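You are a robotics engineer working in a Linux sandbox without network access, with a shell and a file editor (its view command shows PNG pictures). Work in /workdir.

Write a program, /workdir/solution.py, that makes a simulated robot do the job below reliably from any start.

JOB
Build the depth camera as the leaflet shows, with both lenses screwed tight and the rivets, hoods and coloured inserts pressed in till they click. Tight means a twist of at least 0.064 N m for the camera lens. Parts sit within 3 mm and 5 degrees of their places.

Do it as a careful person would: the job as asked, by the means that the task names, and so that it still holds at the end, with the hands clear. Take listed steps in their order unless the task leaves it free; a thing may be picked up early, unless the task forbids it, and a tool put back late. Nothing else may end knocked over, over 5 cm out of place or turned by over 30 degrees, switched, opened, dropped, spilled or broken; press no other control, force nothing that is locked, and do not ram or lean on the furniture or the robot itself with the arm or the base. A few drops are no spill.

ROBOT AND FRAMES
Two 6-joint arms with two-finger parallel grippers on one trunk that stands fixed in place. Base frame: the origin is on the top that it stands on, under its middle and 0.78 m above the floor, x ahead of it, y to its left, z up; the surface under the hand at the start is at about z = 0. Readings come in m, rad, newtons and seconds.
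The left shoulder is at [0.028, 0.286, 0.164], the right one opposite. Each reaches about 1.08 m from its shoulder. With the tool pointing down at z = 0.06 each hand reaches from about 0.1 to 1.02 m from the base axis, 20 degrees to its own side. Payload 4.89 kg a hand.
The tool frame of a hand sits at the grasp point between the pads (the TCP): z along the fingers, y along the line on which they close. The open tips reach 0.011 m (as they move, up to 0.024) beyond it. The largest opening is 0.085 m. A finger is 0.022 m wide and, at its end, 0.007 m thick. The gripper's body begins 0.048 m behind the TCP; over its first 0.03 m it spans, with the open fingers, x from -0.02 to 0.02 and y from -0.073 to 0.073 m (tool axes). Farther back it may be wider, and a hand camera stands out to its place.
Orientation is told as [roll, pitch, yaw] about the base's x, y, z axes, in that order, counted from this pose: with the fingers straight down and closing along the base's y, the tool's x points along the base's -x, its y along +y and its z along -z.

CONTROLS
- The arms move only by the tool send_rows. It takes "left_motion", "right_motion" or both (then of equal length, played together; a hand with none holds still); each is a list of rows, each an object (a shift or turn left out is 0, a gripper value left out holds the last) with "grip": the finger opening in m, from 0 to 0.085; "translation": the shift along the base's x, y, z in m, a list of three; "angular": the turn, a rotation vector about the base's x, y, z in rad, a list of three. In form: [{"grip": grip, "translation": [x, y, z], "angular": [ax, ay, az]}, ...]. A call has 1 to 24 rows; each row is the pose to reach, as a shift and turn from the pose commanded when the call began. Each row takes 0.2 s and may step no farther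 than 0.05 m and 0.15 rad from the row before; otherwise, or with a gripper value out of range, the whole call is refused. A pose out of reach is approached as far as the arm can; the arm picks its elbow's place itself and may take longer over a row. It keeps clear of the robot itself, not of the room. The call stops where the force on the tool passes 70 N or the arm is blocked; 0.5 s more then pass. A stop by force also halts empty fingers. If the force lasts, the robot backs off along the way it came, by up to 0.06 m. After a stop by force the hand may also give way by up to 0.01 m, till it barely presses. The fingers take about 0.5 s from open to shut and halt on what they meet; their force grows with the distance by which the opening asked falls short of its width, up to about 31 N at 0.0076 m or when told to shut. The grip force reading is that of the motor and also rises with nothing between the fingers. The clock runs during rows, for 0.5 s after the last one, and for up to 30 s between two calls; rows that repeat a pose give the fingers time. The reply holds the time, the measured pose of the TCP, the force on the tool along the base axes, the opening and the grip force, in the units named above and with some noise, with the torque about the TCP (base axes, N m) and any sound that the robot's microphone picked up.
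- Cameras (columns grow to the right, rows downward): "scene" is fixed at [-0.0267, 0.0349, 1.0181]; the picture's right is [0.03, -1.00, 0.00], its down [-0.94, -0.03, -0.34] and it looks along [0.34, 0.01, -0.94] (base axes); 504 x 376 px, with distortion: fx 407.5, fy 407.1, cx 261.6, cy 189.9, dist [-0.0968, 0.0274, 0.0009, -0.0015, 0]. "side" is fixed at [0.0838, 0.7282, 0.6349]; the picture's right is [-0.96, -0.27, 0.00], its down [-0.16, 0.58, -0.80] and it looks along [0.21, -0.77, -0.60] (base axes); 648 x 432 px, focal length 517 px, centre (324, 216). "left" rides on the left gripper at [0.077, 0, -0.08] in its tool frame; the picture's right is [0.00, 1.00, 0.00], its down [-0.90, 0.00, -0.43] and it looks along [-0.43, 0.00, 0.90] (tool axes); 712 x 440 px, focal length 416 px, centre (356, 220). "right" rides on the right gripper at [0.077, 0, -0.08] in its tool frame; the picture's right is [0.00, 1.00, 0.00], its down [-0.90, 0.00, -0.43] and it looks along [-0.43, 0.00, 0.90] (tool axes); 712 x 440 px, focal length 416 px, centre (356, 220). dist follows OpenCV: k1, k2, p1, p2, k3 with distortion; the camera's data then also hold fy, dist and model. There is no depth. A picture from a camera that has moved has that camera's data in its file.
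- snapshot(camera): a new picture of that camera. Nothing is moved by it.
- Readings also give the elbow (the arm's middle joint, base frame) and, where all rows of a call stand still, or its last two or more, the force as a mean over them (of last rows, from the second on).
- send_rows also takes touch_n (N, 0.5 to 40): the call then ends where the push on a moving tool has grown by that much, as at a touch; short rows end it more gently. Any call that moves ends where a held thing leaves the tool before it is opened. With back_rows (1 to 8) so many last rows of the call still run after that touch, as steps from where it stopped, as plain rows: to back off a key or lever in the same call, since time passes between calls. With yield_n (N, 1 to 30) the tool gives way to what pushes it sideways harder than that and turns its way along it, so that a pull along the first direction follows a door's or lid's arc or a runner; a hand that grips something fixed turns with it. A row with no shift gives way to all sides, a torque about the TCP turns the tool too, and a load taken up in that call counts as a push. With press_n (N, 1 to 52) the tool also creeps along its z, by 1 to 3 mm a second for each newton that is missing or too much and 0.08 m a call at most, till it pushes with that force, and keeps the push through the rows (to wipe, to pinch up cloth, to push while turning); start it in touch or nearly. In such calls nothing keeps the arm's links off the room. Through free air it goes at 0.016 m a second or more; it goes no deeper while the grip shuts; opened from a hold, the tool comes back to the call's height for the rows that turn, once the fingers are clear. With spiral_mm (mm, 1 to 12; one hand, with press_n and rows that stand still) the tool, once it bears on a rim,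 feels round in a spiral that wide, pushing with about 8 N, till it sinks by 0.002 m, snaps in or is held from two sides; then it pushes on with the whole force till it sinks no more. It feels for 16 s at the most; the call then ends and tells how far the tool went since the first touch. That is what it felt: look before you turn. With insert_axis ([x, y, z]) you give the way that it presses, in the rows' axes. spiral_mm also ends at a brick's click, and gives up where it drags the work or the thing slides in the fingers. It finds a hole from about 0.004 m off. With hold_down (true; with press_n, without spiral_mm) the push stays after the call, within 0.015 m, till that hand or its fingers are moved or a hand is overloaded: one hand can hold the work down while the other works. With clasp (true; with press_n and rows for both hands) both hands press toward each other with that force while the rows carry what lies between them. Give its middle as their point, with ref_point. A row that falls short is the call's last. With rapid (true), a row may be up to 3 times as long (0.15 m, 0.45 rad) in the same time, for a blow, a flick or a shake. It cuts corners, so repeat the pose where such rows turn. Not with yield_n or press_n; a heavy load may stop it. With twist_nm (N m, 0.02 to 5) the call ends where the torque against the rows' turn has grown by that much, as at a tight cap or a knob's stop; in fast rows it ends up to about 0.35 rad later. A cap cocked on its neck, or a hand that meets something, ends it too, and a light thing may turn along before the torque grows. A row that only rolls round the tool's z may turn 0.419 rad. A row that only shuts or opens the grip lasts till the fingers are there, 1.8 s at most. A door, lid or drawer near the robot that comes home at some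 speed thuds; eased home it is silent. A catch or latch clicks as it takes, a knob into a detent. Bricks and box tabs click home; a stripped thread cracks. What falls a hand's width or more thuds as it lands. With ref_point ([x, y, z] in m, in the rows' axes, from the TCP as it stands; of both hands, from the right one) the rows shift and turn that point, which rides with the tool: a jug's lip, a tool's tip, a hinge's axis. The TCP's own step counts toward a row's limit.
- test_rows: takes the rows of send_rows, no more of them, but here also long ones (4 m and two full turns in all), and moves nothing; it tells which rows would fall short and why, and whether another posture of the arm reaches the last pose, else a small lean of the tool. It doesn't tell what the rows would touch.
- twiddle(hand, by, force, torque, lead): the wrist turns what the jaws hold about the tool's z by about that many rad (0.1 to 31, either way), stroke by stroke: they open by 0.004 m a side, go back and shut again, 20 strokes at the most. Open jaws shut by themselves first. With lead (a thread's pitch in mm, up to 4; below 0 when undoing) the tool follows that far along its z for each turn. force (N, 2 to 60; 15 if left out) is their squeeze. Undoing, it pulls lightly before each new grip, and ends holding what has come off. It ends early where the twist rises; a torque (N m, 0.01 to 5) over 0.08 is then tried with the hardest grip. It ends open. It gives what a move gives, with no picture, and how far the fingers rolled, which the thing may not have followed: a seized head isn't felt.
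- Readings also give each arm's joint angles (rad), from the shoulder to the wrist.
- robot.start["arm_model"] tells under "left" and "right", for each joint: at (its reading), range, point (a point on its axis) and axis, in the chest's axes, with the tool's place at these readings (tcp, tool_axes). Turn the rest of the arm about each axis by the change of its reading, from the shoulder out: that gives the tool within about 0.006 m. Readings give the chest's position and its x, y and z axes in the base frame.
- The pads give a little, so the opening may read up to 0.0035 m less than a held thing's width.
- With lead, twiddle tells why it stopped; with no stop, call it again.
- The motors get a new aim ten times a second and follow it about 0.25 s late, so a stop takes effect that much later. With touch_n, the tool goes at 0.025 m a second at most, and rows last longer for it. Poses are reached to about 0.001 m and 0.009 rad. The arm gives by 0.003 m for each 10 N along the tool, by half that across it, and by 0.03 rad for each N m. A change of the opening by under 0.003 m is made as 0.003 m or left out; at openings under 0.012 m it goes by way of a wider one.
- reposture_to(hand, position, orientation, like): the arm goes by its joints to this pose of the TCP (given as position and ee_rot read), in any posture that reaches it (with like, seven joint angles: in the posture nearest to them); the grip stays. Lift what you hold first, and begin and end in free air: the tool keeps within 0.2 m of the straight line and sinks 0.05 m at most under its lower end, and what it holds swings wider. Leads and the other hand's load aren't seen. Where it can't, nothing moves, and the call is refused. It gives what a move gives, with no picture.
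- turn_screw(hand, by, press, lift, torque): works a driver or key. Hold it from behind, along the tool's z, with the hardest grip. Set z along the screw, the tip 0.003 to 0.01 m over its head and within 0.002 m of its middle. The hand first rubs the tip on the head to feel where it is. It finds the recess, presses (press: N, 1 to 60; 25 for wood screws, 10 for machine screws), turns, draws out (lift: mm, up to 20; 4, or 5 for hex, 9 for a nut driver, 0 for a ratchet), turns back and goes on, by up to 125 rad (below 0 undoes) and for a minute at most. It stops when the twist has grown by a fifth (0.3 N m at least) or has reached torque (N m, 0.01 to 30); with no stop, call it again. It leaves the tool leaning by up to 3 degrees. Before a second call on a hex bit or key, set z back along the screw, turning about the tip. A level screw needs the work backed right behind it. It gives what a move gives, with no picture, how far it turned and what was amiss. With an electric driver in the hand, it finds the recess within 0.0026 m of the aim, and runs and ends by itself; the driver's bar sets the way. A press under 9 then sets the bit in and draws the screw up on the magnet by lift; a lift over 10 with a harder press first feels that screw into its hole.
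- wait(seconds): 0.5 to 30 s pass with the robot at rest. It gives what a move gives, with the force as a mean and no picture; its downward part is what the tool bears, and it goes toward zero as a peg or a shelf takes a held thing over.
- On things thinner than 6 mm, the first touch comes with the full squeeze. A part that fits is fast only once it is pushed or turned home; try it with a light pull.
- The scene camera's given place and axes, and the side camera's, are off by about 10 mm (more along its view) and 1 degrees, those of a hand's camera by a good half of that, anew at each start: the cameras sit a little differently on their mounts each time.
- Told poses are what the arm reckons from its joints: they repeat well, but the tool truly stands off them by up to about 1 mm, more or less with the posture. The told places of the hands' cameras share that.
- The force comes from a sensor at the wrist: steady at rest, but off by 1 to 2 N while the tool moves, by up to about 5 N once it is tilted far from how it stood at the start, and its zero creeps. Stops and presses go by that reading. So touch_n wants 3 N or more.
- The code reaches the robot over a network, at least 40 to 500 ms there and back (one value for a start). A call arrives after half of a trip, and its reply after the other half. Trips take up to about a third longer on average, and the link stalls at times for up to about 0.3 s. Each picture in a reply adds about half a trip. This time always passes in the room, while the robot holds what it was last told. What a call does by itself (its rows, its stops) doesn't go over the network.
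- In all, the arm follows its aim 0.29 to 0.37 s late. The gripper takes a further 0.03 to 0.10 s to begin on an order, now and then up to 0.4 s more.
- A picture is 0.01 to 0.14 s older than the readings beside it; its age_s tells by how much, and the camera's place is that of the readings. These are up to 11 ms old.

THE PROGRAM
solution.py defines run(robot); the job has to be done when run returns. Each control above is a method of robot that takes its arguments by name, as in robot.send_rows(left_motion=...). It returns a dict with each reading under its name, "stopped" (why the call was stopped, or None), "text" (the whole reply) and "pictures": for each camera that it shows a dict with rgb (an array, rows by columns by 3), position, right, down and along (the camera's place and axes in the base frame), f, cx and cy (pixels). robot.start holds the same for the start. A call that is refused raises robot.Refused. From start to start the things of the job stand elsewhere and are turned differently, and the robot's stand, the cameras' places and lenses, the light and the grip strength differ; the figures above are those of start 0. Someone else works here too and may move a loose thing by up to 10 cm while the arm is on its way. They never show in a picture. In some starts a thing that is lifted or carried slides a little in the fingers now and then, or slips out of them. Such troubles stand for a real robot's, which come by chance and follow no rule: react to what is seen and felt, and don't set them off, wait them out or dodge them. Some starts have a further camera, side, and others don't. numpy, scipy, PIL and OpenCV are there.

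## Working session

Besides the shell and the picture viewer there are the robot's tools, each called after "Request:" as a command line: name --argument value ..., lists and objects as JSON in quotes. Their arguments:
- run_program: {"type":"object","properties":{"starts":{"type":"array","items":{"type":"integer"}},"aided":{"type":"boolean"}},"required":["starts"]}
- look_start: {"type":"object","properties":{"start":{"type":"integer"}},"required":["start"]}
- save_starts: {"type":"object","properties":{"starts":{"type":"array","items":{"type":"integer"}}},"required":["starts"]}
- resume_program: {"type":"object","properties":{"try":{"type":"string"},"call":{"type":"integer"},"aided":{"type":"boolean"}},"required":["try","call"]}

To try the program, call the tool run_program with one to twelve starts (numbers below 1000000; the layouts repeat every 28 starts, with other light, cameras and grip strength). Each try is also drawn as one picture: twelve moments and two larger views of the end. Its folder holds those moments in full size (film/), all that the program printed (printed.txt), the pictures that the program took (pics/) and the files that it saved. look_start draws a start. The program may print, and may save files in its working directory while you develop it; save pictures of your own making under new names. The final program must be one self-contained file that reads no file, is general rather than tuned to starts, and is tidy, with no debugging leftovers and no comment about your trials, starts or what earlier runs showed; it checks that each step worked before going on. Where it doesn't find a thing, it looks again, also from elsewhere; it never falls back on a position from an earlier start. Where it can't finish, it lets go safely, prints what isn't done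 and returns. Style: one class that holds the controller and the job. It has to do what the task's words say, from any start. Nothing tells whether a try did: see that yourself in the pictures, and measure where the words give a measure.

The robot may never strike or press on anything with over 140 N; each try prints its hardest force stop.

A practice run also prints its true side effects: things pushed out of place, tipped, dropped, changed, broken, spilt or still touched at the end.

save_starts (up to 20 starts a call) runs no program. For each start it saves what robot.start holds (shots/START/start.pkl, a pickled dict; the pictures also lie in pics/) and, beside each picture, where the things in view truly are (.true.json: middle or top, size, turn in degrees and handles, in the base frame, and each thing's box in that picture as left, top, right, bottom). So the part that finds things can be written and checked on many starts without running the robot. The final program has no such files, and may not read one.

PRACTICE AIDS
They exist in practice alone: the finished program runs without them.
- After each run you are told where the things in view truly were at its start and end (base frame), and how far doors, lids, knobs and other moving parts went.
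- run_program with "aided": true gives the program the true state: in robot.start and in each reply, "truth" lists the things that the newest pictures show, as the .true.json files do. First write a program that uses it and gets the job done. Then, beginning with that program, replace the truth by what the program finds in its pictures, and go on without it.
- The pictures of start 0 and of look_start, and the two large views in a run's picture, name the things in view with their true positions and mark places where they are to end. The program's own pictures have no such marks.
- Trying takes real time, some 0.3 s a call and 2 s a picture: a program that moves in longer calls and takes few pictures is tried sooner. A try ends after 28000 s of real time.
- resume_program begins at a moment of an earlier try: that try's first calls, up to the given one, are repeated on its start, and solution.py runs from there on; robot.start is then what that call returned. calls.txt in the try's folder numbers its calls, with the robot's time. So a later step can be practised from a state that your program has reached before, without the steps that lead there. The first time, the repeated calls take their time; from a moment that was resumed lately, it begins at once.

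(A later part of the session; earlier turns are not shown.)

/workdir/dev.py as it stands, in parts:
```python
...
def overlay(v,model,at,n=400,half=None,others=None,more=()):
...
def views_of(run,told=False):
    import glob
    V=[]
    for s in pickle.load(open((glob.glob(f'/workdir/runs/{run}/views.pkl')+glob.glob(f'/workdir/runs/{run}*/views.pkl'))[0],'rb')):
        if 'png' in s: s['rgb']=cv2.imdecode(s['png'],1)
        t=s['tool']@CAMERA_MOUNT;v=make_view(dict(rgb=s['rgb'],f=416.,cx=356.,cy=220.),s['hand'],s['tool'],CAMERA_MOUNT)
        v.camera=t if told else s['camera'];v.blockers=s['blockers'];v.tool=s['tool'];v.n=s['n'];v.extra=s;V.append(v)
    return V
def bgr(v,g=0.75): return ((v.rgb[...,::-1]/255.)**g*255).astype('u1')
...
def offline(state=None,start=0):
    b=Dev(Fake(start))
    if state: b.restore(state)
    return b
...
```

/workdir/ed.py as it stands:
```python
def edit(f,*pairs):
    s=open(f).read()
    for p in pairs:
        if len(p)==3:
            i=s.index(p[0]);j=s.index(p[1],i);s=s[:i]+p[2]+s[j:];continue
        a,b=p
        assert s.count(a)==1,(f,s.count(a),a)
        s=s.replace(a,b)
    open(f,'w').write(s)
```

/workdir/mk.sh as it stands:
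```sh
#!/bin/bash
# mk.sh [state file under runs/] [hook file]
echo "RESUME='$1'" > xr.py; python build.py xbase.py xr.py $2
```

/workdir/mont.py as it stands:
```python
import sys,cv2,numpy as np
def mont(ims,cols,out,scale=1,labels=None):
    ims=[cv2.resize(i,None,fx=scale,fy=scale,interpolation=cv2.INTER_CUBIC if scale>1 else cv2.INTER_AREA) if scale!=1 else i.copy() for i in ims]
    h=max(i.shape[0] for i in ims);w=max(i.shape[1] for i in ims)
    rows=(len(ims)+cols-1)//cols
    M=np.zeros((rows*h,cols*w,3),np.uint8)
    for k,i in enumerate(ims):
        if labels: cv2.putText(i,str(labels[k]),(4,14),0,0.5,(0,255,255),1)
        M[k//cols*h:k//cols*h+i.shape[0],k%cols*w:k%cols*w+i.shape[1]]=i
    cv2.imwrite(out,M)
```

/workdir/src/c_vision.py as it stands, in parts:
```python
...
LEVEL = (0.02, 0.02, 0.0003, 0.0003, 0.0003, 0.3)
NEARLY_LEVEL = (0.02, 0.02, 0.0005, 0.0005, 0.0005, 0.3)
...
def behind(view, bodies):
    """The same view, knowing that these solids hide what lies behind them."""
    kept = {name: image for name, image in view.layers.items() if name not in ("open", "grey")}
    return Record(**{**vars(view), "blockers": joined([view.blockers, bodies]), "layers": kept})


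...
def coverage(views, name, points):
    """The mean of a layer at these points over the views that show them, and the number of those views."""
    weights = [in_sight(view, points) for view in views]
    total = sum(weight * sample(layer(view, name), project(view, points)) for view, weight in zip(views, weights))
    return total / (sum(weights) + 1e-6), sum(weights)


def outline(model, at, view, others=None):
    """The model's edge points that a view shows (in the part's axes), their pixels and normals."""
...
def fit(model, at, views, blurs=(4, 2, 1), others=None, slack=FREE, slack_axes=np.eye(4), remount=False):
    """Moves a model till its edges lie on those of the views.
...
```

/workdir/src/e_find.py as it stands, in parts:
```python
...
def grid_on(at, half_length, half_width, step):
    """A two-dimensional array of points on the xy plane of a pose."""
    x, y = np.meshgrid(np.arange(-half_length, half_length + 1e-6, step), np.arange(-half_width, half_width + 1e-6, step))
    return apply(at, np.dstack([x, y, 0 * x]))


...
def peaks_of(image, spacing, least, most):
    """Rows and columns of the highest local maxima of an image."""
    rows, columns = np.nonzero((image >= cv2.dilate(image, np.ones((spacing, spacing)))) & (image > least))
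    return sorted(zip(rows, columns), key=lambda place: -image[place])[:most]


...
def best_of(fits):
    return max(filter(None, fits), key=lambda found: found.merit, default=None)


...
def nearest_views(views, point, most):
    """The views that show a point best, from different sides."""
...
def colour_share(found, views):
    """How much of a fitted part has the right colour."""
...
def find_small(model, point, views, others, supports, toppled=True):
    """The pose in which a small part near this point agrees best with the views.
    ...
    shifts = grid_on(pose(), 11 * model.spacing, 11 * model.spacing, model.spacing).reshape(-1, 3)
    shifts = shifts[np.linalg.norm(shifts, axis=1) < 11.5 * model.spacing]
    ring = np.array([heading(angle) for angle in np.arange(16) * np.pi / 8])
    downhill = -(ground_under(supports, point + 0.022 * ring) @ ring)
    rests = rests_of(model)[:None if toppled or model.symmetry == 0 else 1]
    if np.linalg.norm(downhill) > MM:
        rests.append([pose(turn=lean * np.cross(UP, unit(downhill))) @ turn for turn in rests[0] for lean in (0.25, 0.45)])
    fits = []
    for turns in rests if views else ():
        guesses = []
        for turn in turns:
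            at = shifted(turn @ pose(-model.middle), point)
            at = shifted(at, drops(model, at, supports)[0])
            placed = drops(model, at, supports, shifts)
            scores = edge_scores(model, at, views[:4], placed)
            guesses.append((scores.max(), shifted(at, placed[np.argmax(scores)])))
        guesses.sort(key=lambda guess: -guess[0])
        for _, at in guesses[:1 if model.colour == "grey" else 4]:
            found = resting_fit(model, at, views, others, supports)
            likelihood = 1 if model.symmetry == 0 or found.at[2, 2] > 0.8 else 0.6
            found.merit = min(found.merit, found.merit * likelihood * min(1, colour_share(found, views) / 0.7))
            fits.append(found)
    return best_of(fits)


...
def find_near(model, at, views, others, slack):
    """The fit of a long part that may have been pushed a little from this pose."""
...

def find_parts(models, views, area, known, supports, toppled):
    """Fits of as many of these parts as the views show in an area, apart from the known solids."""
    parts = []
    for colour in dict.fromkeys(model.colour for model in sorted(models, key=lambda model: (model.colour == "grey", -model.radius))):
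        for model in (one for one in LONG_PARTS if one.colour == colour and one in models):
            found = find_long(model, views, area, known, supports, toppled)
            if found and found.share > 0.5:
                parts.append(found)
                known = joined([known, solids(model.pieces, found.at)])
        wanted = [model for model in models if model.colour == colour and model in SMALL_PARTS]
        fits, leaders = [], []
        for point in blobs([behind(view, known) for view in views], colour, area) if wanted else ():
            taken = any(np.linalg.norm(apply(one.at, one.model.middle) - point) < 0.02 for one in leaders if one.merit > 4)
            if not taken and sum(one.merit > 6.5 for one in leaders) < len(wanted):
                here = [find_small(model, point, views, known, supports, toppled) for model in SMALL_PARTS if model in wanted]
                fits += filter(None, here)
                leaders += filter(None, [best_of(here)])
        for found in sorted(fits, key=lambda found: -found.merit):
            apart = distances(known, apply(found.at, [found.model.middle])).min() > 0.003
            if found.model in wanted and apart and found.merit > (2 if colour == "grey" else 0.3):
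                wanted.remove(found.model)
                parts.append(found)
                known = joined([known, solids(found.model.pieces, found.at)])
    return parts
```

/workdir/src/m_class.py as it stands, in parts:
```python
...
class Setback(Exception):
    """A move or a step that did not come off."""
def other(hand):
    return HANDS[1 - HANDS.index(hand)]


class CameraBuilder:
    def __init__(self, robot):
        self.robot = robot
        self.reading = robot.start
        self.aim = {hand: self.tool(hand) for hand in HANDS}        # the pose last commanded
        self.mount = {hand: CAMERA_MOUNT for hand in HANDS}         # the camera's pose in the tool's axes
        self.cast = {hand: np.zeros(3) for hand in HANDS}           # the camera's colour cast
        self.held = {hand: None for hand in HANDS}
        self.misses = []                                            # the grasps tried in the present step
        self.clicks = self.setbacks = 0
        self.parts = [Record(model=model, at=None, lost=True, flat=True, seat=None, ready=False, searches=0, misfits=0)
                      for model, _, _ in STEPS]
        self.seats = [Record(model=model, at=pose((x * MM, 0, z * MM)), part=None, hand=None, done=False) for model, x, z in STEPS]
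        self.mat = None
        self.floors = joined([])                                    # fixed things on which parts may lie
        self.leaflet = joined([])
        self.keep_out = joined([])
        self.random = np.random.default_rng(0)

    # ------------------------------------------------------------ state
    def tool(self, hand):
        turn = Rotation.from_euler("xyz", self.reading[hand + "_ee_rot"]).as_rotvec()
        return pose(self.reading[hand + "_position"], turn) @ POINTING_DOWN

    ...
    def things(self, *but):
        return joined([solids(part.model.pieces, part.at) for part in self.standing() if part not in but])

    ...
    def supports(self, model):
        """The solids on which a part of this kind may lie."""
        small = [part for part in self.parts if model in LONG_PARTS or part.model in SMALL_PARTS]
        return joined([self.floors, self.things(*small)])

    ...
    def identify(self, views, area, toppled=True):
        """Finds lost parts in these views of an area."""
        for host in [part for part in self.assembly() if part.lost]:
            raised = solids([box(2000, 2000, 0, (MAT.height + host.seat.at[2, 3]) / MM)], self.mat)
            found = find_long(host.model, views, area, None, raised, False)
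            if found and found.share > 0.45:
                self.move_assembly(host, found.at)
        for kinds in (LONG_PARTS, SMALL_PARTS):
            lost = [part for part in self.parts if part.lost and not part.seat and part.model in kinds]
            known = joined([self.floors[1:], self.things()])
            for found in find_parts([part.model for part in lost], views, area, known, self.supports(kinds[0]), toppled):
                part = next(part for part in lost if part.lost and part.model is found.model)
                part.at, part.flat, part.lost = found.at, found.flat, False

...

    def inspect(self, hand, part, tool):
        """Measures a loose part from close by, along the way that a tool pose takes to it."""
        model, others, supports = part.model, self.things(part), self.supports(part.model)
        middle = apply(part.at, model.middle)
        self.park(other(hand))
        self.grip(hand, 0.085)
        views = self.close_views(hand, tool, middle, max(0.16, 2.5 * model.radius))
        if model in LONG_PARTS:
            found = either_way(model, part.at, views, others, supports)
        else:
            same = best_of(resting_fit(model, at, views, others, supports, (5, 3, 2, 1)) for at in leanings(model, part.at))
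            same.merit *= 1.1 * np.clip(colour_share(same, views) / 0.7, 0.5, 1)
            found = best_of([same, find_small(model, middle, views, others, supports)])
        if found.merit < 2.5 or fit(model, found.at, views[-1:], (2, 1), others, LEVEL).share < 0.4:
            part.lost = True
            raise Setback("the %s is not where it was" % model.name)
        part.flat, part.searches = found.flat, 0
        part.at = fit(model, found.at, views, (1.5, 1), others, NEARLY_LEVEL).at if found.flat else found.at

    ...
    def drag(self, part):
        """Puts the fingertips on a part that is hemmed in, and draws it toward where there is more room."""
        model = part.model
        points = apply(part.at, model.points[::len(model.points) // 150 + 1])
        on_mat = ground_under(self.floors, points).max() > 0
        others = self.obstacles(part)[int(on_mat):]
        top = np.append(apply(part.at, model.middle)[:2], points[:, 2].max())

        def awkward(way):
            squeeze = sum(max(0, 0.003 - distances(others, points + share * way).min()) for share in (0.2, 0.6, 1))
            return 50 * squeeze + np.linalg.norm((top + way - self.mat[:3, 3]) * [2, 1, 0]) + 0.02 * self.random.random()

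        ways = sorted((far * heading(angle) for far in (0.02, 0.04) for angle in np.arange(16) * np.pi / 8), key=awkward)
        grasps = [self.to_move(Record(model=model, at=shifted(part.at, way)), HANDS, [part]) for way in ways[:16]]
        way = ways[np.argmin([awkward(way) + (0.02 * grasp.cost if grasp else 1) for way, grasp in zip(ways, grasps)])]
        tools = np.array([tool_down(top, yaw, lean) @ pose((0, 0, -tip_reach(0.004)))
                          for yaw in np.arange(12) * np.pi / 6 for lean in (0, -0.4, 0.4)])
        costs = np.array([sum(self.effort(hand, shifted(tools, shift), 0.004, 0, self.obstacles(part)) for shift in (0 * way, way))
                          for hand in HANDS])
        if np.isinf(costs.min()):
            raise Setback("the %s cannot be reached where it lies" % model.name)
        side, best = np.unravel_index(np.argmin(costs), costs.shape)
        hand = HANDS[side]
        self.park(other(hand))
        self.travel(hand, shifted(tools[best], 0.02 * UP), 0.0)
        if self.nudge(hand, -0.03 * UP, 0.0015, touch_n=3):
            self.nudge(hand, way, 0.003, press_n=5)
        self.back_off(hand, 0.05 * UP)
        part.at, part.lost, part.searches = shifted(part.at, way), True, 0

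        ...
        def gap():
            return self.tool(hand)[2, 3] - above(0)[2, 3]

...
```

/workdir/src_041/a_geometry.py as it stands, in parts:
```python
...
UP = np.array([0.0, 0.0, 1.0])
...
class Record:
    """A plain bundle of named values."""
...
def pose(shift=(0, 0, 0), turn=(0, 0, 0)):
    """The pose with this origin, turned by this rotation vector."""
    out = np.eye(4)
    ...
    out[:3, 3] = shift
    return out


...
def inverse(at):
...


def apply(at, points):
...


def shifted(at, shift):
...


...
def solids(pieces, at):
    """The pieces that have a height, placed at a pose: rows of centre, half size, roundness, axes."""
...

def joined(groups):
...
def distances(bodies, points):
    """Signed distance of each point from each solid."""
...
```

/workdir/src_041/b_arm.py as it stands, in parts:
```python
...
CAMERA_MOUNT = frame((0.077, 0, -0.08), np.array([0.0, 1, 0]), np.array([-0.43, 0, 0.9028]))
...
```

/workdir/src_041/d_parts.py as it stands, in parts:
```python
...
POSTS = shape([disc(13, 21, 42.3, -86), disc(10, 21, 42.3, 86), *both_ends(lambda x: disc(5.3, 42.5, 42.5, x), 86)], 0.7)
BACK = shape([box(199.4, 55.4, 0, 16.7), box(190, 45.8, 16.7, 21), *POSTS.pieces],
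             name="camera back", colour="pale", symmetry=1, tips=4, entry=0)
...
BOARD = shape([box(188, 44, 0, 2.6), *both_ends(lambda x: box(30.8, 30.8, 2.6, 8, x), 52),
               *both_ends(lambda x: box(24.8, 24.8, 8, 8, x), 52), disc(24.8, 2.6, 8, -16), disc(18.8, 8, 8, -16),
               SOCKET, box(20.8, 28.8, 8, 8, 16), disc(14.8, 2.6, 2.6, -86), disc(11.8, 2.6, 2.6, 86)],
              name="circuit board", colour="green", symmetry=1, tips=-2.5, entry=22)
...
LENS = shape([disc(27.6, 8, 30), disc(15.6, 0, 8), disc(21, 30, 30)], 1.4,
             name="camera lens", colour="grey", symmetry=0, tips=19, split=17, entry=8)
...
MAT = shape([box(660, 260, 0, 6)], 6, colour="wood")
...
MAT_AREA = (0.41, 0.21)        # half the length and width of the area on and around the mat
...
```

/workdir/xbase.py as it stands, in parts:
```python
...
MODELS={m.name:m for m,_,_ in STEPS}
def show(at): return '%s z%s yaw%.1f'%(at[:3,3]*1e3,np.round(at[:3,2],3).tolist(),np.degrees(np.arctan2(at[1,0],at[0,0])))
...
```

View /workdir/view/a.png

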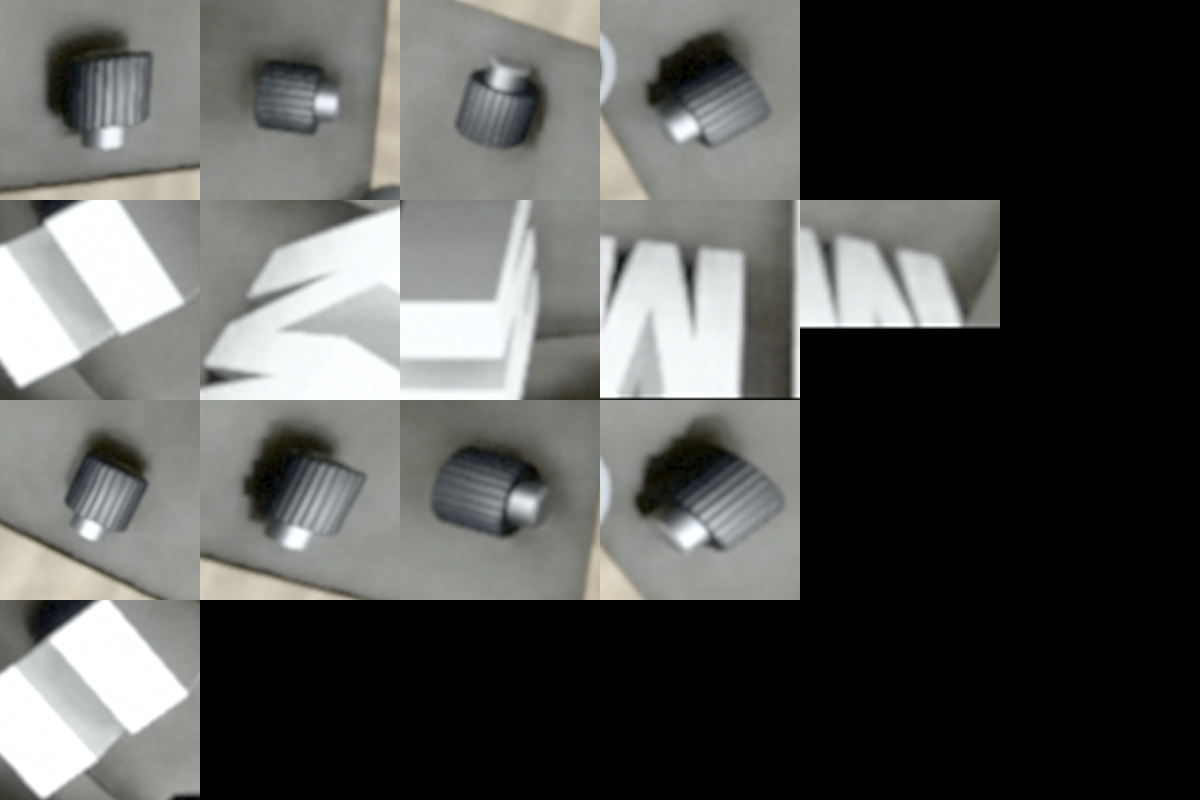

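```bash
cd /workdir; cat > t.py <<'E'
from dev import *
V=views_of('044_start109')
b=offline('044_start109/state_12.pkl')
rows=[]
W=[v for v in V if v.extra['tag']=='search' and v.n>820]
for v in W: v.cast=v.extra['cast'];v.mat=b.mat
known=joined([b.floors[1:],b.things()])
area=Record(at=b.mat,half=MAT_AREA)
BV=[behind(v,known) for v in W]
grid=grid_on(shifted(area.at,0.013*UP),*area.half,0.002)
image,count=coverage(BV,'grey',grid)
image=np.float32(image*np.minimum(count,2)/2)
im2=cv2.GaussianBlur(image,(0,0),4)-0.7*cv2.GaussianBlur(image,(0,0),13)
cv2.imwrite('view/a.png',cv2.resize(np.uint8(np.clip(np.vstack([image,im2*2]),0,1)*255),None,fx=2,fy=2))
for pl in peaks_of(im2,11,0.1,30): print(grid[pl]*1e3,im2[pl])
for pt in ([0.232,-0.327,0.013],[0.504,-0.02,0.013]):
    f=find_small(LENS,np.array(pt),W,known,b.supports(LENS));print(show(f.at),f.share,f.merit,colour_share(f,nearest_views(W,np.array(pt),6)))
E
python t.py
```

```text
[ 238.35 -335.94   13.  ] 0.6230909
[148.44 396.32  13.  ] 0.5568861
[ 82.24 326.51  13.  ] 0.5530229
[172.09 274.26  13.  ] 0.47235864
[  94.33 -341.53   13.  ] 0.4407815
[174.32 354.25  13.  ] 0.4279114
[450.57 441.46  13.  ] 0.4122054
[311.64 115.86  13.  ] 0.4052061
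[ 130.23 -377.63   13.  ] 0.37348768
[501.22 -30.69  13.  ] 0.32810766
[ 122.41 -315.61   13.  ] 0.327716
[501.45  47.31  13.  ] 0.32010263
[314.07 267.85  13.  ] 0.31067896
[81.29 -5.49 13.  ] 0.3059993
[ 306.43 -308.13   13.  ] 0.30202112
[313.91 209.85  13.  ] 0.28608608
[412.35 363.57  13.  ] 0.28567794
[501.1  -74.69  13.  ] 0.2654834
[218.23 322.12  13.  ] 0.20376138
[502.52 423.31  13.  ] 0.20151748
[475.31   1.39  13.  ] 0.1951572
[157.88 200.3   13.  ] 0.12565066
[214.11 282.14  13.  ] 0.12204248
[108.03 252.44  13.  ] 0.1145413
[109.59  98.43  13.  ] 0.108850285
[ 422.66 -228.46   13.  ] 0.10001073
[ 230.13 -311.95   13.76] z[0.032, -0.999, 0.0] yaw1.5 0.43874465246696004 2.538722233842232 0.8556878494142378
[504.11 -19.74  13.8 ] z[0.993, -0.116, 0.0] yaw83.3 0.5853009654337075 3.360665923862984 0.9999990000010001
```

```bash
cd /workdir; cat > t.py <<'E'
from dev import *
V=views_of('044_start109')
b=offline('044_start109/state_12.pkl')
rows=[]
known=joined([b.floors[1:],b.things()])
for tag in ('prep','search'):
    W=[v for v in V if v.extra['tag']==tag]
    if tag=='search': W=[v for v in W if v.n>820]
    else:
        while np.allclose(W[0].camera,W[0].tool@CAMERA_MOUNT): W=W[1:]
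    for v in W: v.cast=v.extra['cast'];v.mat=b.mat
    pt=np.array([0.238,-0.336,0.013]);nv=nearest_views(W,pt,6)
    for p in (pt,np.array([0.232,-0.327,0.013])):
        f=find_small(LENS,p,W,known,b.supports(LENS));print(tag,len(nv),show(f.at),apply(f.at,LENS.middle)*1e3,f.share,f.merit,colour_share(f,nv))
        ims=[overlay(v,LENS,f.at,250,None) for v in nv][:4]
        while len(ims)<4: ims.append(ims[0]*0)
        rows.append(np.hstack(ims))
cv2.imwrite('view/a.png',np.vstack(rows))
E
python t.py
```

```text
prep 4 [ 250.38 -332.91   13.7 ] z[-0.978, 0.207, -0.0] yaw78.0 [ 235.7  -329.81   13.7 ] 0.33474017687934626 -0.42656616440438044 0.8130161105001164
prep 4 [ 250.37 -333.01   13.69] z[-0.978, 0.209, -0.0] yaw77.9 [ 235.7  -329.88   13.69] 0.3348155684074301 -0.4241414533516934 0.813821335338902
search 4 [ 230.12 -311.96   13.75] z[0.032, -0.999, 0.0] yaw1.5 [ 230.6  -326.95   13.75] 0.43934453620331093 2.555863105931141 0.8557403816127835
search 4 [ 230.13 -311.95   13.76] z[0.032, -0.999, 0.0] yaw1.5 [ 230.61 -326.95   13.76] 0.43874465246696004 2.538722233842232 0.8556878494142378
```

View /workdir/view/a.png

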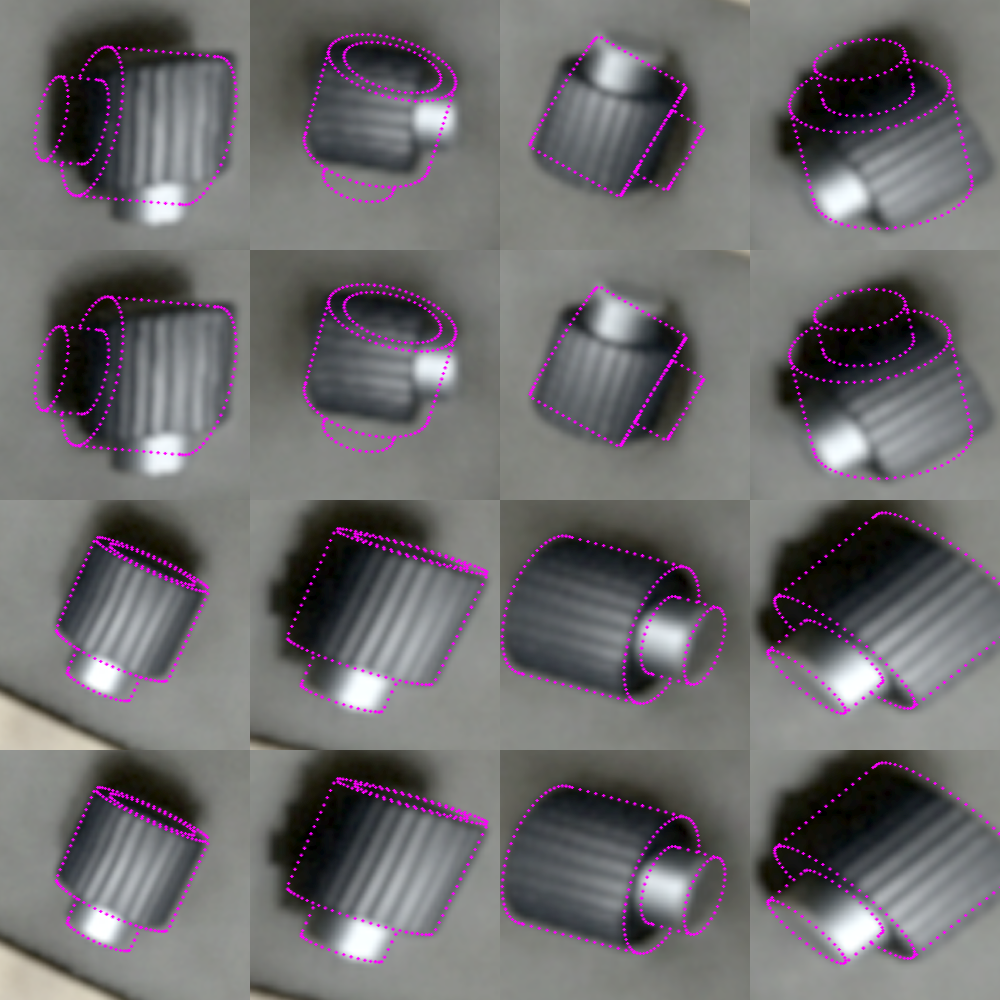

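```bash
cd /workdir; cp -r src src_044; cat > e1.py <<'E'
from ed import edit
edit('src/e_find.py',
('    for turns in rests if views else ():','    for turns in rests if len(views) > 1 else ():'),
('guesses[:1 if model.colour == "grey" else 4]','guesses[:3 if model.symmetry == 0 or model.colour != "grey" else 1]'),
('def find_parts(models, views, area, known, supports, toppled):\n    """Fits of as many of these parts as the views show in an area, apart from the known solids."""',
 'def find_parts(models, views, area, known, doubtful, supports, toppled):\n    """Fits of as many of these parts as the views show in an area, apart from the known solids.\n\n    A fit inside one of the doubtful solids counts only where there is no other.\n    """\n    def depth(found, bodies):\n        return distances(bodies, apply(found.at, [found.model.middle])).min()\n'),
('''        for found in sorted(fits, key=lambda found: -found.merit):
            apart = distances(known, apply(found.at, [found.model.middle])).min() > 0.003
            if found.model in wanted and apart and found.merit > (2 if colour == "grey" else 0.3):''',
'''        for found in sorted(fits, key=lambda found: -found.merit * (0.5 if depth(found, doubtful) < 0 else 1)):
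            if found.model in wanted and depth(found, known) > 0.003 and found.merit > (1.5 if colour == "grey" else 0.3):'''))
s=open('src/e_find.py').read()
s=s.replace('guesses[:3 if model.symmetry == 0 or model.colour != "grey" else 1]','guesses[:4 if model.colour != "grey" else 1 if model.symmetry else 3]')
s=s.replace('counts only where there is no other','counts for less').replace('def depth(found','def gap(found').replace('depth(found, doubtful)','gap(found, doubtful)').replace('depth(found, known)','gap(found, known)')
open('src/e_find.py','w').write(s)
edit('src/m_class.py',
('        self.keep_out = joined([])\n','        self.keep_out = joined([])\n        self.doubtful = joined([])                                  # places where a find came to nothing\n'),
('''            known = joined([self.floors[1:], self.things()])
            for found in find_parts([part.model for part in lost], views, area, known, self.supports(kinds[0]), toppled):''',
'''            known, doubtful = joined([self.floors[1:], self.things()]), joined([self.keep_out, self.doubtful])
            for found in find_parts([part.model for part in lost], views, area, known, doubtful, self.supports(kinds[0]), toppled):'''),
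('''    def inspect(self, hand, part, tool):''','''    def doubt(self, part, reason):
        """Gives up the place where a part was thought to lie."""
        part.lost, self.doubtful = True, joined([self.doubtful, solids(part.model.pieces, part.at)])
        raise Setback("the %s %s" % (part.model.name, reason))

    def inspect(self, hand, part, tool):'''),
('''        if found.merit < 2.5 or fit(model, found.at, views[-1:], (2, 1), others, LEVEL).share < 0.4:
            part.lost = True
            raise Setback("the %s is not where it was" % model.name)
''','''        unmoved = np.linalg.norm(apply(found.at, model.middle) - middle) < 0.003
        lately = fit(model, found.at, views[-1:], (2, 1), others, LEVEL)
        if found.merit < (1.5 if unmoved else 2.5) or lately.share < min(0.4, 0.75 * found.share):
            self.doubt(part, "is not where it was")
'''),
('''            raise Setback("the %s cannot be reached where it lies" % model.name)''','''            self.doubt(part, "cannot be reached where it lies")'''))
E
python e1.py; ./mk.sh 044_start109/state_12.pkl; grep -n "views\[-1:\]" src/m_class.py
```

```text
2065 lines
465:        lately = fit(model, found.at, views[-1:], (2, 1), others, LEVEL)
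476:        if found.share < 0.45 or fit(host.model, found.at, views[-1:], (2, 1), others, LEVEL).share < 0.35:
```

Request:
resume_program --try "044_start109" --call 821 --aided true

```text
start 109: the program ran to its end; ended at 1670 s after 332 calls; force stops 0; side effects: none; picture: runs/045_start109/film.png
truly, at the start (base frame, m): camera back middle [0.222, 0.113, 0.026], turned 167.0 degrees; circuit board middle [0.382, 0.152, 0.018], turned -90.0 degrees; image sensor middle [0.229, 0.034, 0.015], turned 109.0 degrees; image sensor middle [0.356, 0.291, 0.015], turned 78.0 degrees; dot projector middle [0.164, 0.224, 0.015], turned -46.0 degrees; heat sink middle [0.288, 0.01, 0.015], turned 147.0 degrees; camera cover middle [0.382, -0.093, 0.023], turned -90.0 degrees; push rivet middle [0.236, -0.094, 0.014], turned -99.0 degrees; camera lens middle [0.232, -0.327, 0.014], turned -180.0 degrees; lens hood middle [0.187, 0.318, 0.023], turned -36.0 degrees; push rivet middle [0.176, -0.123, 0.014], turned 105.0 degrees; camera lens middle [0.169, -0.017, 0.021], turned 32.0 degrees; lens hood middle [0.287, -0.286, 0.023], turned 115.0 degrees; projector window middle [0.318, 0.332, 0.014], turned 33.0 degrees; status lens middle [0.271, -0.053, 0.012], turned -1.0 degrees; letter r middle [0.591, -0.254, 0.072], turned -101.0 degrees
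truly, at the end (base frame, m): camera back middle [0.274, 0.186, 0.027], turned -90.0 degrees; circuit board middle [0.273, 0.187, 0.031], turned -91.0 degrees; image sensor middle [0.273, 0.135, 0.039], turned 179.0 degrees; image sensor middle [0.274, 0.239, 0.039], turned 179.0 degrees; dot projector middle [0.273, 0.203, 0.039], turned -122.0 degrees; heat sink middle [0.273, 0.17, 0.039], turned -91.0 degrees; camera cover middle [0.274, 0.187, 0.041], turned -90.0 degrees; push rivet middle [0.274, 0.272, 0.053], turned 22.0 degrees; camera lens middle [0.273, 0.135, 0.065], turned -71.0 degrees; lens hood middle [0.274, 0.239, 0.07], turned 38.0 degrees; push rivet middle [0.273, 0.1, 0.053], turned 62.0 degrees; camera lens middle [0.274, 0.239, 0.065], turned -75.0 degrees; lens hood middle [0.273, 0.135, 0.07], turned -157.0 degrees; projector window middle [0.274, 0.203, 0.057], turned 122.0 degrees; status lens middle [0.274, 0.171, 0.057], turned 115.0 degrees
Setback: the camera lens is not where it was
The depth camera is built.
cpu 50 MB 226
```

```bash
cd /workdir; cut -c1-170 runs/045_start109/log.txt | grep -v "cmd" | head -30; grep -v " cmd" runs/044_start113/log.txt | sed -n '/checkpoint 6/,/checkpoint 8/p' | cut -c1-170
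```

```text
821 1139 == checkpoint 12
821 1139   look for camera lens
855 1186   found [ 230.8 -311.9   13.6] z[0.021, -1.0, 0.0] yaw1.1 err[-0.9  0.1 -0.4] tilt 90/90 lost []
867 1217   inspect l camera lens flat share 0.43 moved [0. 0. 0.] err[-0.9  0.1 -0.4] tilt 90/90
867 1217 !! SETBACK 12 the camera lens is not where it was
870 1222   look for camera lens
903 1265   found [ 231.4 -312.4   12.8] z[-0.008, -1.0, 0.0] yaw-173.4 err[-0.7 -0.4 -1.2] tilt 90/90 lost []
913 1294   inspect r camera lens flat share 0.42 moved [ 0.9 -0.3  1.9] err[ 0.2 -0.6  0.7] tilt 90/90
913 1294   take hand over r cost 2.3 lean 0.26 open 28/42
919 1305   hand over
954 1352    host cover 3 shares [0.74, 0.8] moved [ 0.3  0.3 -0.4] err[ 0.2 -0.4 -0.5] tilt 0/0
954 1352    hold [0.  0.  0.2] dip 0.0 after err[ 0.4  0.4 -0.1] tilt 0/1
960 1360    release at [0.1 0.  3.2] F [0.2 0.3 0.8]
972 1371    host cover 3 shares [0.74, 0.89] moved [-0.1 -0.3 -0.5] err[ 0.2  0.3 -1. ] tilt 0/0
972 1371    confirm share 0.57 [0.1 0.2 3.7] err[ 0.   0.3 -4.1] tilt 0/0
1037 1521    untwisted Mz u0.013
1046 1532   screwed
1046 1532 == checkpoint 13
1055 1544   inspect r lens hood flat share 0.75 moved [ 0.9 -0.4  0.6] err[ 0.2 -0.   0.5] tilt 0/0
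1055 1544   take seat r cost 1.7 lean 0.00 open 36/50
1070 1563    host cover 3 shares [0.62, 0.82] moved [-0.2 -0.1  0.4] err[ 0.   0.2 -0.7] tilt 0/0
1070 1563    hold [0.  0.  0.5] dip 0.0 after err[0.3 0.2 0.5] tilt 0/0
1079 1578    release at [-0.1  0.3  1.3] F [0.6 0.2 0.3]
1091 1588    host cover 3 shares [0.68, 0.85] moved [-0.  -0.4  0.1] err[-0.  -0.1 -0.6] tilt 0/0
1091 1588    confirm share 0.76 [-0.4  0.3  1.1] err[-0.2 -0.2 -0.6] tilt 0/0
1098 1600 == checkpoint 14
1108 1610   inspect r lens hood flat share 0.71 moved [ 1.5 -0.1  0.5] err[ 0.2 -0.2  0.6] tilt 0/0
1108 1610   take seat r cost -1.4 lean 0.00 open 36/50
1123 1628    host cover 3 shares [0.66, 0.79] moved [0.3 0.3 0. ] err[-0.7 -0.8 -0.6] tilt 0/0
1123 1628    hold [0.  0.  0.2] dip 0.0 after err[-0.4 -0.1  0.1] tilt 0/0
330 518 == checkpoint 6
340 530   inspect r camera cover flat share 0.81 moved [ 0.  -0.2 -0.3] err[ 0.1 -0.4 -0.5] tilt 0/0
340 530   take seat r cost -0.6 lean 0.00 open 56/70
353 555    host  back 2 shares [0.75, 0.74, 0.25] moved [-1.2 20.7 -0.9] err[-0.8 20.8 -0.6] tilt 0/0
353 555    hold [0.3 0.1 0.5] dip -0.0 after err[ 0.2 -0.4 -0.3] tilt 1/1
367 598    release at [-1.2 -0.   2.1] F [3.8 0.8 0.5]
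415 663    confirm share 0.80/0.76 [200.6  67.6  26.4] z[0.011, 0.032, 0.999] yaw-92.7 err[-0.2  0.1 -0.6] tilt 2/2
415 663    confirm share 0.80/0.76 [200.6  67.6  26.4] z[0.011, 0.032, 0.999] yaw-92.7 err[-0.2  0.1 -0.6] tilt 2/2
415 663    confirm share 0.80/0.76 [200.6  67.6  26.4] z[0.011, 0.032, 0.999] yaw-92.7 err[-0.2  0.1 -0.6] tilt 2/2
415 663 !! SETBACK 6 the camera cover does not sit in its place
430 685   inspect l camera cover TILTED share 0.87 moved [-0.1 -0.1 -0.3] err[-0.2 -0.  -0.9] tilt 2/2
430 685   take seat l cost 0.2 lean 0.04 open 56/70
442 703    host  back 2 shares [0.7, 0.6, 0.96] moved [-0.1  1.5  1.9] err[ 1.2 23.3  1.3] tilt 0/0
442 703    hold [-0.1 -0.2  0.6] dip 0.1 after err[-0.3  0.2 -1. ] tilt 1/1
452 723    release at [1.  0.2 0.8] F [-0.9  0.   1.3]
498 784    confirm share 0.85/0.80 [200.9  67.   26.1] z[0.009, 0.034, 0.999] yaw-92.9 err[ 0.1 -0.4 -0.9] tilt 2/2
498 784    confirm share 0.85/0.80 [200.9  67.   26.1] z[0.009, 0.034, 0.999] yaw-92.9 err[ 0.1 -0.4 -0.9] tilt 2/2
498 784    confirm share 0.85/0.80 [200.9  67.   26.1] z[0.009, 0.034, 0.999] yaw-92.9 err[ 0.1 -0.4 -0.9] tilt 2/2
498 784 !! SETBACK 6 the camera cover does not sit in its place
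512 804   inspect l camera cover TILTED share 0.87 moved [ 0.2 -0.1  0.2] err[ 0.3 -0.6 -0.7] tilt 2/2
512 804   take move l cost 1.2 lean 0.03 open 56/70
524 834   set down camera cover [ 282.2 -173.6    6. ] z[-0.0, 0.0, 1.0] yaw89.9
536 852   inspect r camera cover flat share 0.78 moved [-0.6  0.2 -0.9] err[-0.4  0.6 -0.9] tilt 0/0
536 852   take seat r cost 0.6 lean 0.00 open 56/70
549 876    host  back 2 shares [0.67, 0.74, 0.34] moved [-1.5 -8.4 -0. ] err[-0.3 15.   1.3] tilt 0/0
549 876    hold [ 0.3 -0.   0.2] dip 0.4 after err[ 0.4  0.1 -1.4] tilt 0/0
563 918 !! SETBACK 6 the camera cover does not go in
569 925    host  back 2 shares [0.67, 0.85, 0.63] moved [  2.6 -13.4  -1.4] err[ 0.3 -0.5 -0.1] tilt 0/0
569 925    hold [-0.2  0.  -1.2] dip -6.6 after err[ 0.   0.  -1.2] tilt 7/7
573 935    release at [-0.6  0.1 -0.5] F [ 0.5  0.4 -0.3]
585 949    confirm share 0.81/0.78 [202.2  46.3  23.6] z[0.009, -0.001, 1.0] yaw-93.7 err[-0.7 -0.7 -0.4] tilt 1/0
585 949 == checkpoint 7
597 968   inspect l push rivet flat share 0.75 moved [-0.   0.3  0.5] err[-0.7  0.3  0.5] tilt 92/92
597 968   take hand over l cost 2.4 lean 0.04 open 5/19
603 980   hand over
634 1029    host cover 3 shares [0.74, 0.82] moved [ 0.1  0.4 -0.5] err[-0.5 -0.4 -0.9] tilt 0/0
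634 1029    hold [0. 0. 1.] dip 0.0 after err[ 0.1 -0.4 -0.6] tilt 0/0
640 1040    release at [-0.1  0.1  1.2] F [-0.8  0.2  0.5]
652 1053    host cover 3 shares [0.75, 0.83] moved [ 0.2 -0.1  0.1] err[-0.4 -0.5 -0.8] tilt 0/0
652 1053    confirm share 0.70 [-0.6 -0.   0.8] err[ 0.1 -0.7 -1.7] tilt 0/0
659 1067 == checkpoint 8
```

```bash
cd /workdir; cat > t.py <<'E'
from dev import *
V=views_of('044_start113')
b=offline('044_start113/state_6.pkl')
host=b.parts[0];print(show(host.at))
rows=[]
for lo,hi in ((345,353),(435,442),(541,549)):
    W=[v for v in V if lo<v.n<=hi and v.extra['tag']=='put'];print([v.n for v in W])
    ims=[]
    for v in W:
        for h,(name,ih,op) in v.extra['held'].items(): v=behind(v,solids(MODELS[name].pieces,v.tool@ih))
        im=bgr(v)
        for p in outline(BACK,host.at,v,b.things(host)).pixels: cv2.circle(im,tuple((p*8).astype(int)),8,(255,0,255),-1,cv2.LINE_AA,3)
        ims.append(im)
    rows.append(np.hstack(ims[:2]))
cv2.imwrite('view/a.png',np.vstack(rows))
E
python t.py
```

```text
[202.43  46.12   6.08] z[0.001, -0.0, 1.0] yaw-90.5
[350, 353]
[439, 442]
[546, 549]
```

View /workdir/view/a.png

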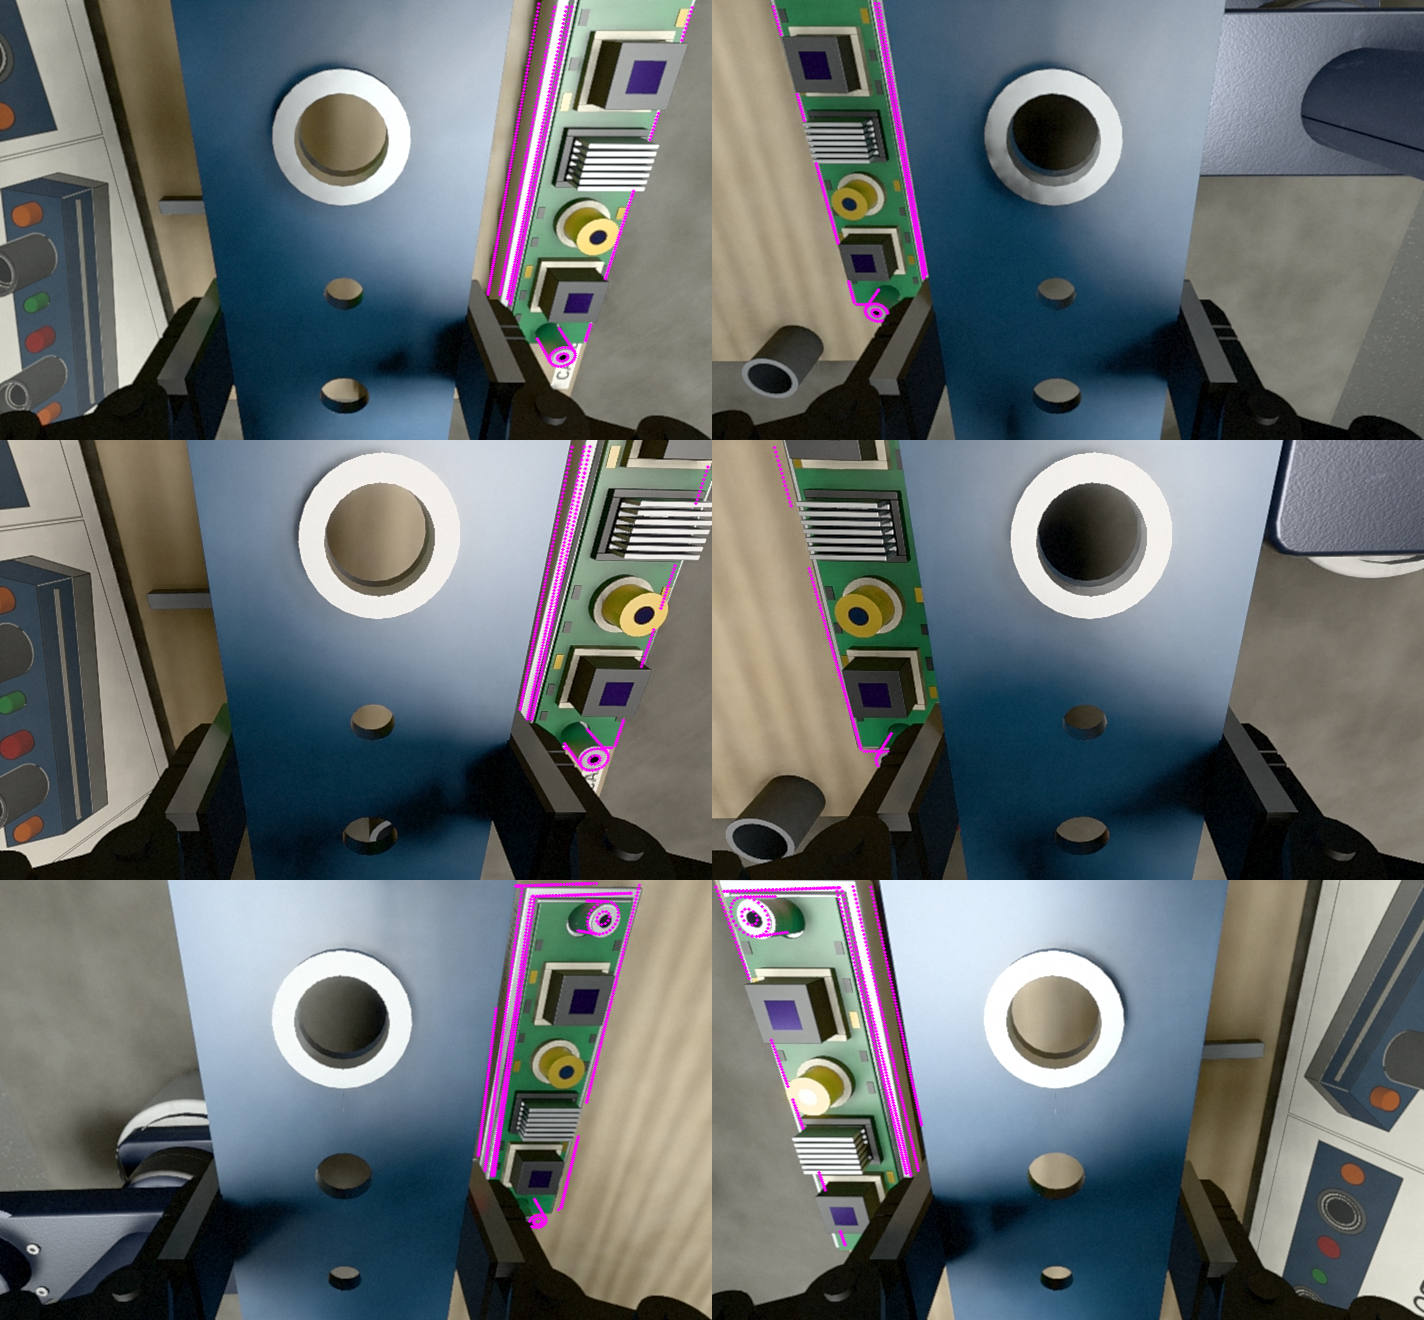

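```bash
cd /workdir; cat > t.py <<'E'
from dev import *
import multiprocessing as mp
def posts(at,W,others,alongs):
    return best_of(fit(POSTS,at@pose((a,0,0)),W,(3,2,1,1),joined([others,solids(BACK.pieces[:2],at@pose((a,0,0)))]),(0.002,0.002,0.001,0.0003,0.0003,0.02)) for a in alongs)
def one(run):
    V=views_of(run);out=[]
    for k,name in ((1,'circuit board'),(6,'camera cover')):
        if not os.path.exists('runs/%s/state_%d.pkl'%(run,k)): continue
        b=offline(run+'/state_%d.pkl'%k);host=b.parts[0]
        W=[v for v in V if v.n>b.robot.n and v.extra['tag']=='put' and name in [x[0] for x in v.extra['held'].values()]][:2]
        if len(W)<2 or W[1].n-W[0].n>6: continue
        W=[behind(v,joined([solids(MODELS[n].pieces,v.tool@ih) for n,ih,op in v.extra['held'].values()])) for v in W]
        T=[t for v in W for t in v.extra['truth'] if t['name']=='camera back']
        if not T: continue
        e=lambda at:np.linalg.norm((apply(at,BACK.middle)-T[0]['centre'])[:2])*1e3
        part=[p for p in b.parts if p.model.name==name][0];part.lost=True
        others=b.things(host);at=shifted(host.at,(MAT.height-host.at[2,3])*UP)
        f=find_near(BACK,at,W,others,NEARLY_LEVEL)
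        A=fit(POSTS,f.at,W,(2,1,1),joined([others,solids(BACK.pieces[:2],f.at)]),(0.002,0.002,0.001,0.0003,0.0003,0.02))
        B=posts(f.at,W,others,np.arange(-0.024,0.025,0.004))
        s='%s %d prior %.1f | old %.1f s%.2f | scan %.1f s%.2f m%.1f'%(run,k,e(host.at),e(A.at),A.share,e(B.at),B.share,B.merit)
        if k==6:
            g=b.parts[1];h=find_near(BOARD,g.at,W,b.things(g),NEARLY_LEVEL);a2=h.at@inverse(g.at)@host.at
            C=posts(a2,W,others,[0]);s+=' | board %.1f s%.2f -> %.1f s%.2f'%(e(a2),h.share,e(C.at),C.share)
        out.append(s)
    return out
runs=[f.split('/')[-2] for f in sorted(glob.glob('runs/0[3-9]*/views.pkl')) if f.split('/')[-2]>='037']
with mp.Pool(2) as P:
    for r in P.imap(one,runs):
        for s in r: print(s,flush=True)
E
time python t.py > view/o.txt; sort -k2,2n -s view/o.txt | cut -c1-120
```

```text
040_start1 1 prior 0.6 | old 0.7 s0.70 | scan 0.6 s0.70 m4.1
040_start12 1 prior 1.0 | old 0.9 s0.65 | scan 0.9 s0.65 m3.9
040_start21 1 prior 0.6 | old 0.5 s0.66 | scan 0.4 s0.65 m3.1
040_start22 1 prior 0.5 | old 0.9 s0.00 | scan 1.5 s0.96 m2.2
040_start23 1 prior 0.5 | old 1.0 s0.76 | scan 1.0 s0.71 m2.0
040_start24 1 prior 0.5 | old 0.7 s0.74 | scan 0.7 s0.79 m4.8
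040_start25 1 prior 0.6 | old 0.5 s0.98 | scan 0.5 s0.98 m3.5
040_start26 1 prior 0.8 | old 1.5 s0.95 | scan 3.2 s0.66 m2.0
040_start27 1 prior 0.4 | old 0.4 s0.73 | scan 0.4 s0.73 m3.6
041_start100 1 prior 0.6 | old 0.4 s0.84 | scan 0.7 s0.88 m3.4
041_start101 1 prior 0.4 | old 0.8 s0.67 | scan 0.8 s0.74 m4.9
041_start103 1 prior 0.1 | old 0.7 s0.00 | scan 0.7 s0.00 m0.0
041_start104 1 prior 0.6 | old 1.0 s0.99 | scan 1.1 s0.00 m0.0
041_start105 1 prior 0.9 | old 1.1 s0.63 | scan 1.1 s0.63 m2.7
041_start106 1 prior 0.6 | old 0.4 s0.94 | scan 0.4 s0.94 m3.8
041_start107 1 prior 0.5 | old 0.2 s0.54 | scan 0.4 s0.68 m3.6
041_start108 1 prior 0.9 | old 0.3 s0.91 | scan 0.2 s0.89 m3.8
044_start101 1 prior 0.3 | old 0.5 s0.59 | scan 0.5 s0.60 m2.6
044_start102 1 prior 0.9 | old 0.4 s0.87 | scan 0.4 s0.87 m4.4
044_start106 1 prior 0.1 | old 0.4 s0.94 | scan 0.4 s0.94 m3.6
044_start109 1 prior 0.7 | old 0.2 s0.84 | scan 0.2 s0.79 m5.6
044_start110 1 prior 0.8 | old 1.1 s0.66 | scan 1.0 s0.66 m3.8
044_start111 1 prior 0.8 | old 0.8 s0.61 | scan 0.3 s0.65 m4.4
044_start112 1 prior 0.8 | old 0.5 s0.74 | scan 0.5 s0.74 m6.0
044_start113 1 prior 0.4 | old 0.7 s0.94 | scan 0.6 s0.94 m4.1
040_start1 6 prior 0.5 | old 0.3 s0.64 | scan 0.3 s0.64 m4.5 | board 0.4 s0.74 -> 0.3 s0.64
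040_start12 6 prior 1.6 | old 0.9 s0.57 | scan 0.9 s0.57 m3.2 | board 1.6 s0.75 -> 0.9 s0.57
040_start21 6 prior 0.2 | old 0.4 s0.60 | scan 0.4 s0.60 m2.5 | board 0.3 s0.74 -> 0.4 s0.59
040_start22 6 prior 0.6 | old 0.1 s0.58 | scan 0.1 s0.58 m3.2 | board 0.8 s0.71 -> 0.1 s0.57
040_start23 6 prior 0.9 | old 0.6 s0.55 | scan 0.6 s0.55 m1.6 | board 1.2 s0.60 -> 0.5 s0.55
040_start24 6 prior 0.4 | old 0.9 s0.62 | scan 0.8 s0.65 m2.4 | board 0.5 s0.70 -> 0.7 s0.61
040_start25 6 prior 0.5 | old 0.5 s0.69 | scan 0.5 s0.69 m5.3 | board 0.6 s0.80 -> 0.5 s0.70
040_start26 6 prior 0.3 | old 0.3 s0.70 | scan 0.3 s0.70 m5.0 | board 0.1 s0.80 -> 0.3 s0.70
040_start27 6 prior 0.6 | old 0.8 s0.69 | scan 0.8 s0.70 m2.2 | board 0.8 s0.63 -> 0.6 s0.69
041_start100 6 prior 0.8 | old 0.3 s0.75 | scan 0.3 s0.75 m4.8 | board 0.5 s0.75 -> 0.1 s0.75
041_start101 6 prior 0.6 | old 0.4 s0.77 | scan 0.4 s0.77 m4.7 | board 0.9 s0.83 -> 0.3 s0.77
041_start103 6 prior 0.9 | old 0.4 s0.64 | scan 0.4 s0.64 m4.2 | board 0.9 s0.77 -> 0.5 s0.64
041_start104 6 prior 1.4 | old 0.5 s0.67 | scan 0.5 s0.67 m2.9 | board 1.4 s0.71 -> 0.3 s0.67
041_start105 6 prior 1.1 | old 0.6 s0.70 | scan 0.5 s0.70 m4.3 | board 0.7 s0.72 -> 0.4 s0.70
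041_start106 6 prior 0.3 | old 0.6 s0.54 | scan 0.6 s0.54 m2.1 | board 0.6 s0.73 -> 0.6 s0.54
041_start107 6 prior 0.5 | old 0.7 s0.52 | scan 0.7 s0.52 m2.6 | board 0.6 s0.70 -> 0.8 s0.52
041_start108 6 prior 1.4 | old 0.6 s0.67 | scan 0.6 s0.67 m4.0 | board 1.1 s0.81 -> 0.4 s0.67
044_start101 6 prior 0.6 | old 0.7 s0.70 | scan 0.8 s0.71 m4.3 | board 0.4 s0.70 -> 0.7 s0.69
044_start102 6 prior 0.4 | old 1.4 s0.55 | scan 1.4 s0.55 m3.0 | board 0.4 s0.67 -> 1.4 s0.55
044_start106 6 prior 0.4 | old 1.1 s0.64 | scan 1.8 s0.65 m2.1 | board 0.4 s0.78 -> 0.9 s0.64
044_start109 6 prior 0.2 | old 0.8 s0.43 | scan 0.9 s0.43 m1.2 | board 1.4 s0.58 -> 0.8 s0.42
044_start110 6 prior 1.4 | old 0.9 s0.64 | scan 0.9 s0.64 m4.5 | board 1.3 s0.75 -> 0.9 s0.64
044_start111 6 prior 0.6 | old 0.7 s0.57 | scan 0.7 s0.57 m3.5 | board 0.9 s0.72 -> 0.7 s0.57
044_start112 6 prior 0.9 | old 0.4 s0.59 | scan 0.4 s0.60 m3.4 | board 0.4 s0.66 -> 0.4 s0.59
044_start113 6 prior 0.5 | old 20.8 s0.25 | scan 0.0 s0.53 m2.2 | board 0.1 s0.78 -> 0.3 s0.52
real	0m36.890s
user	1m1.244s
sys	0m6.486s
```

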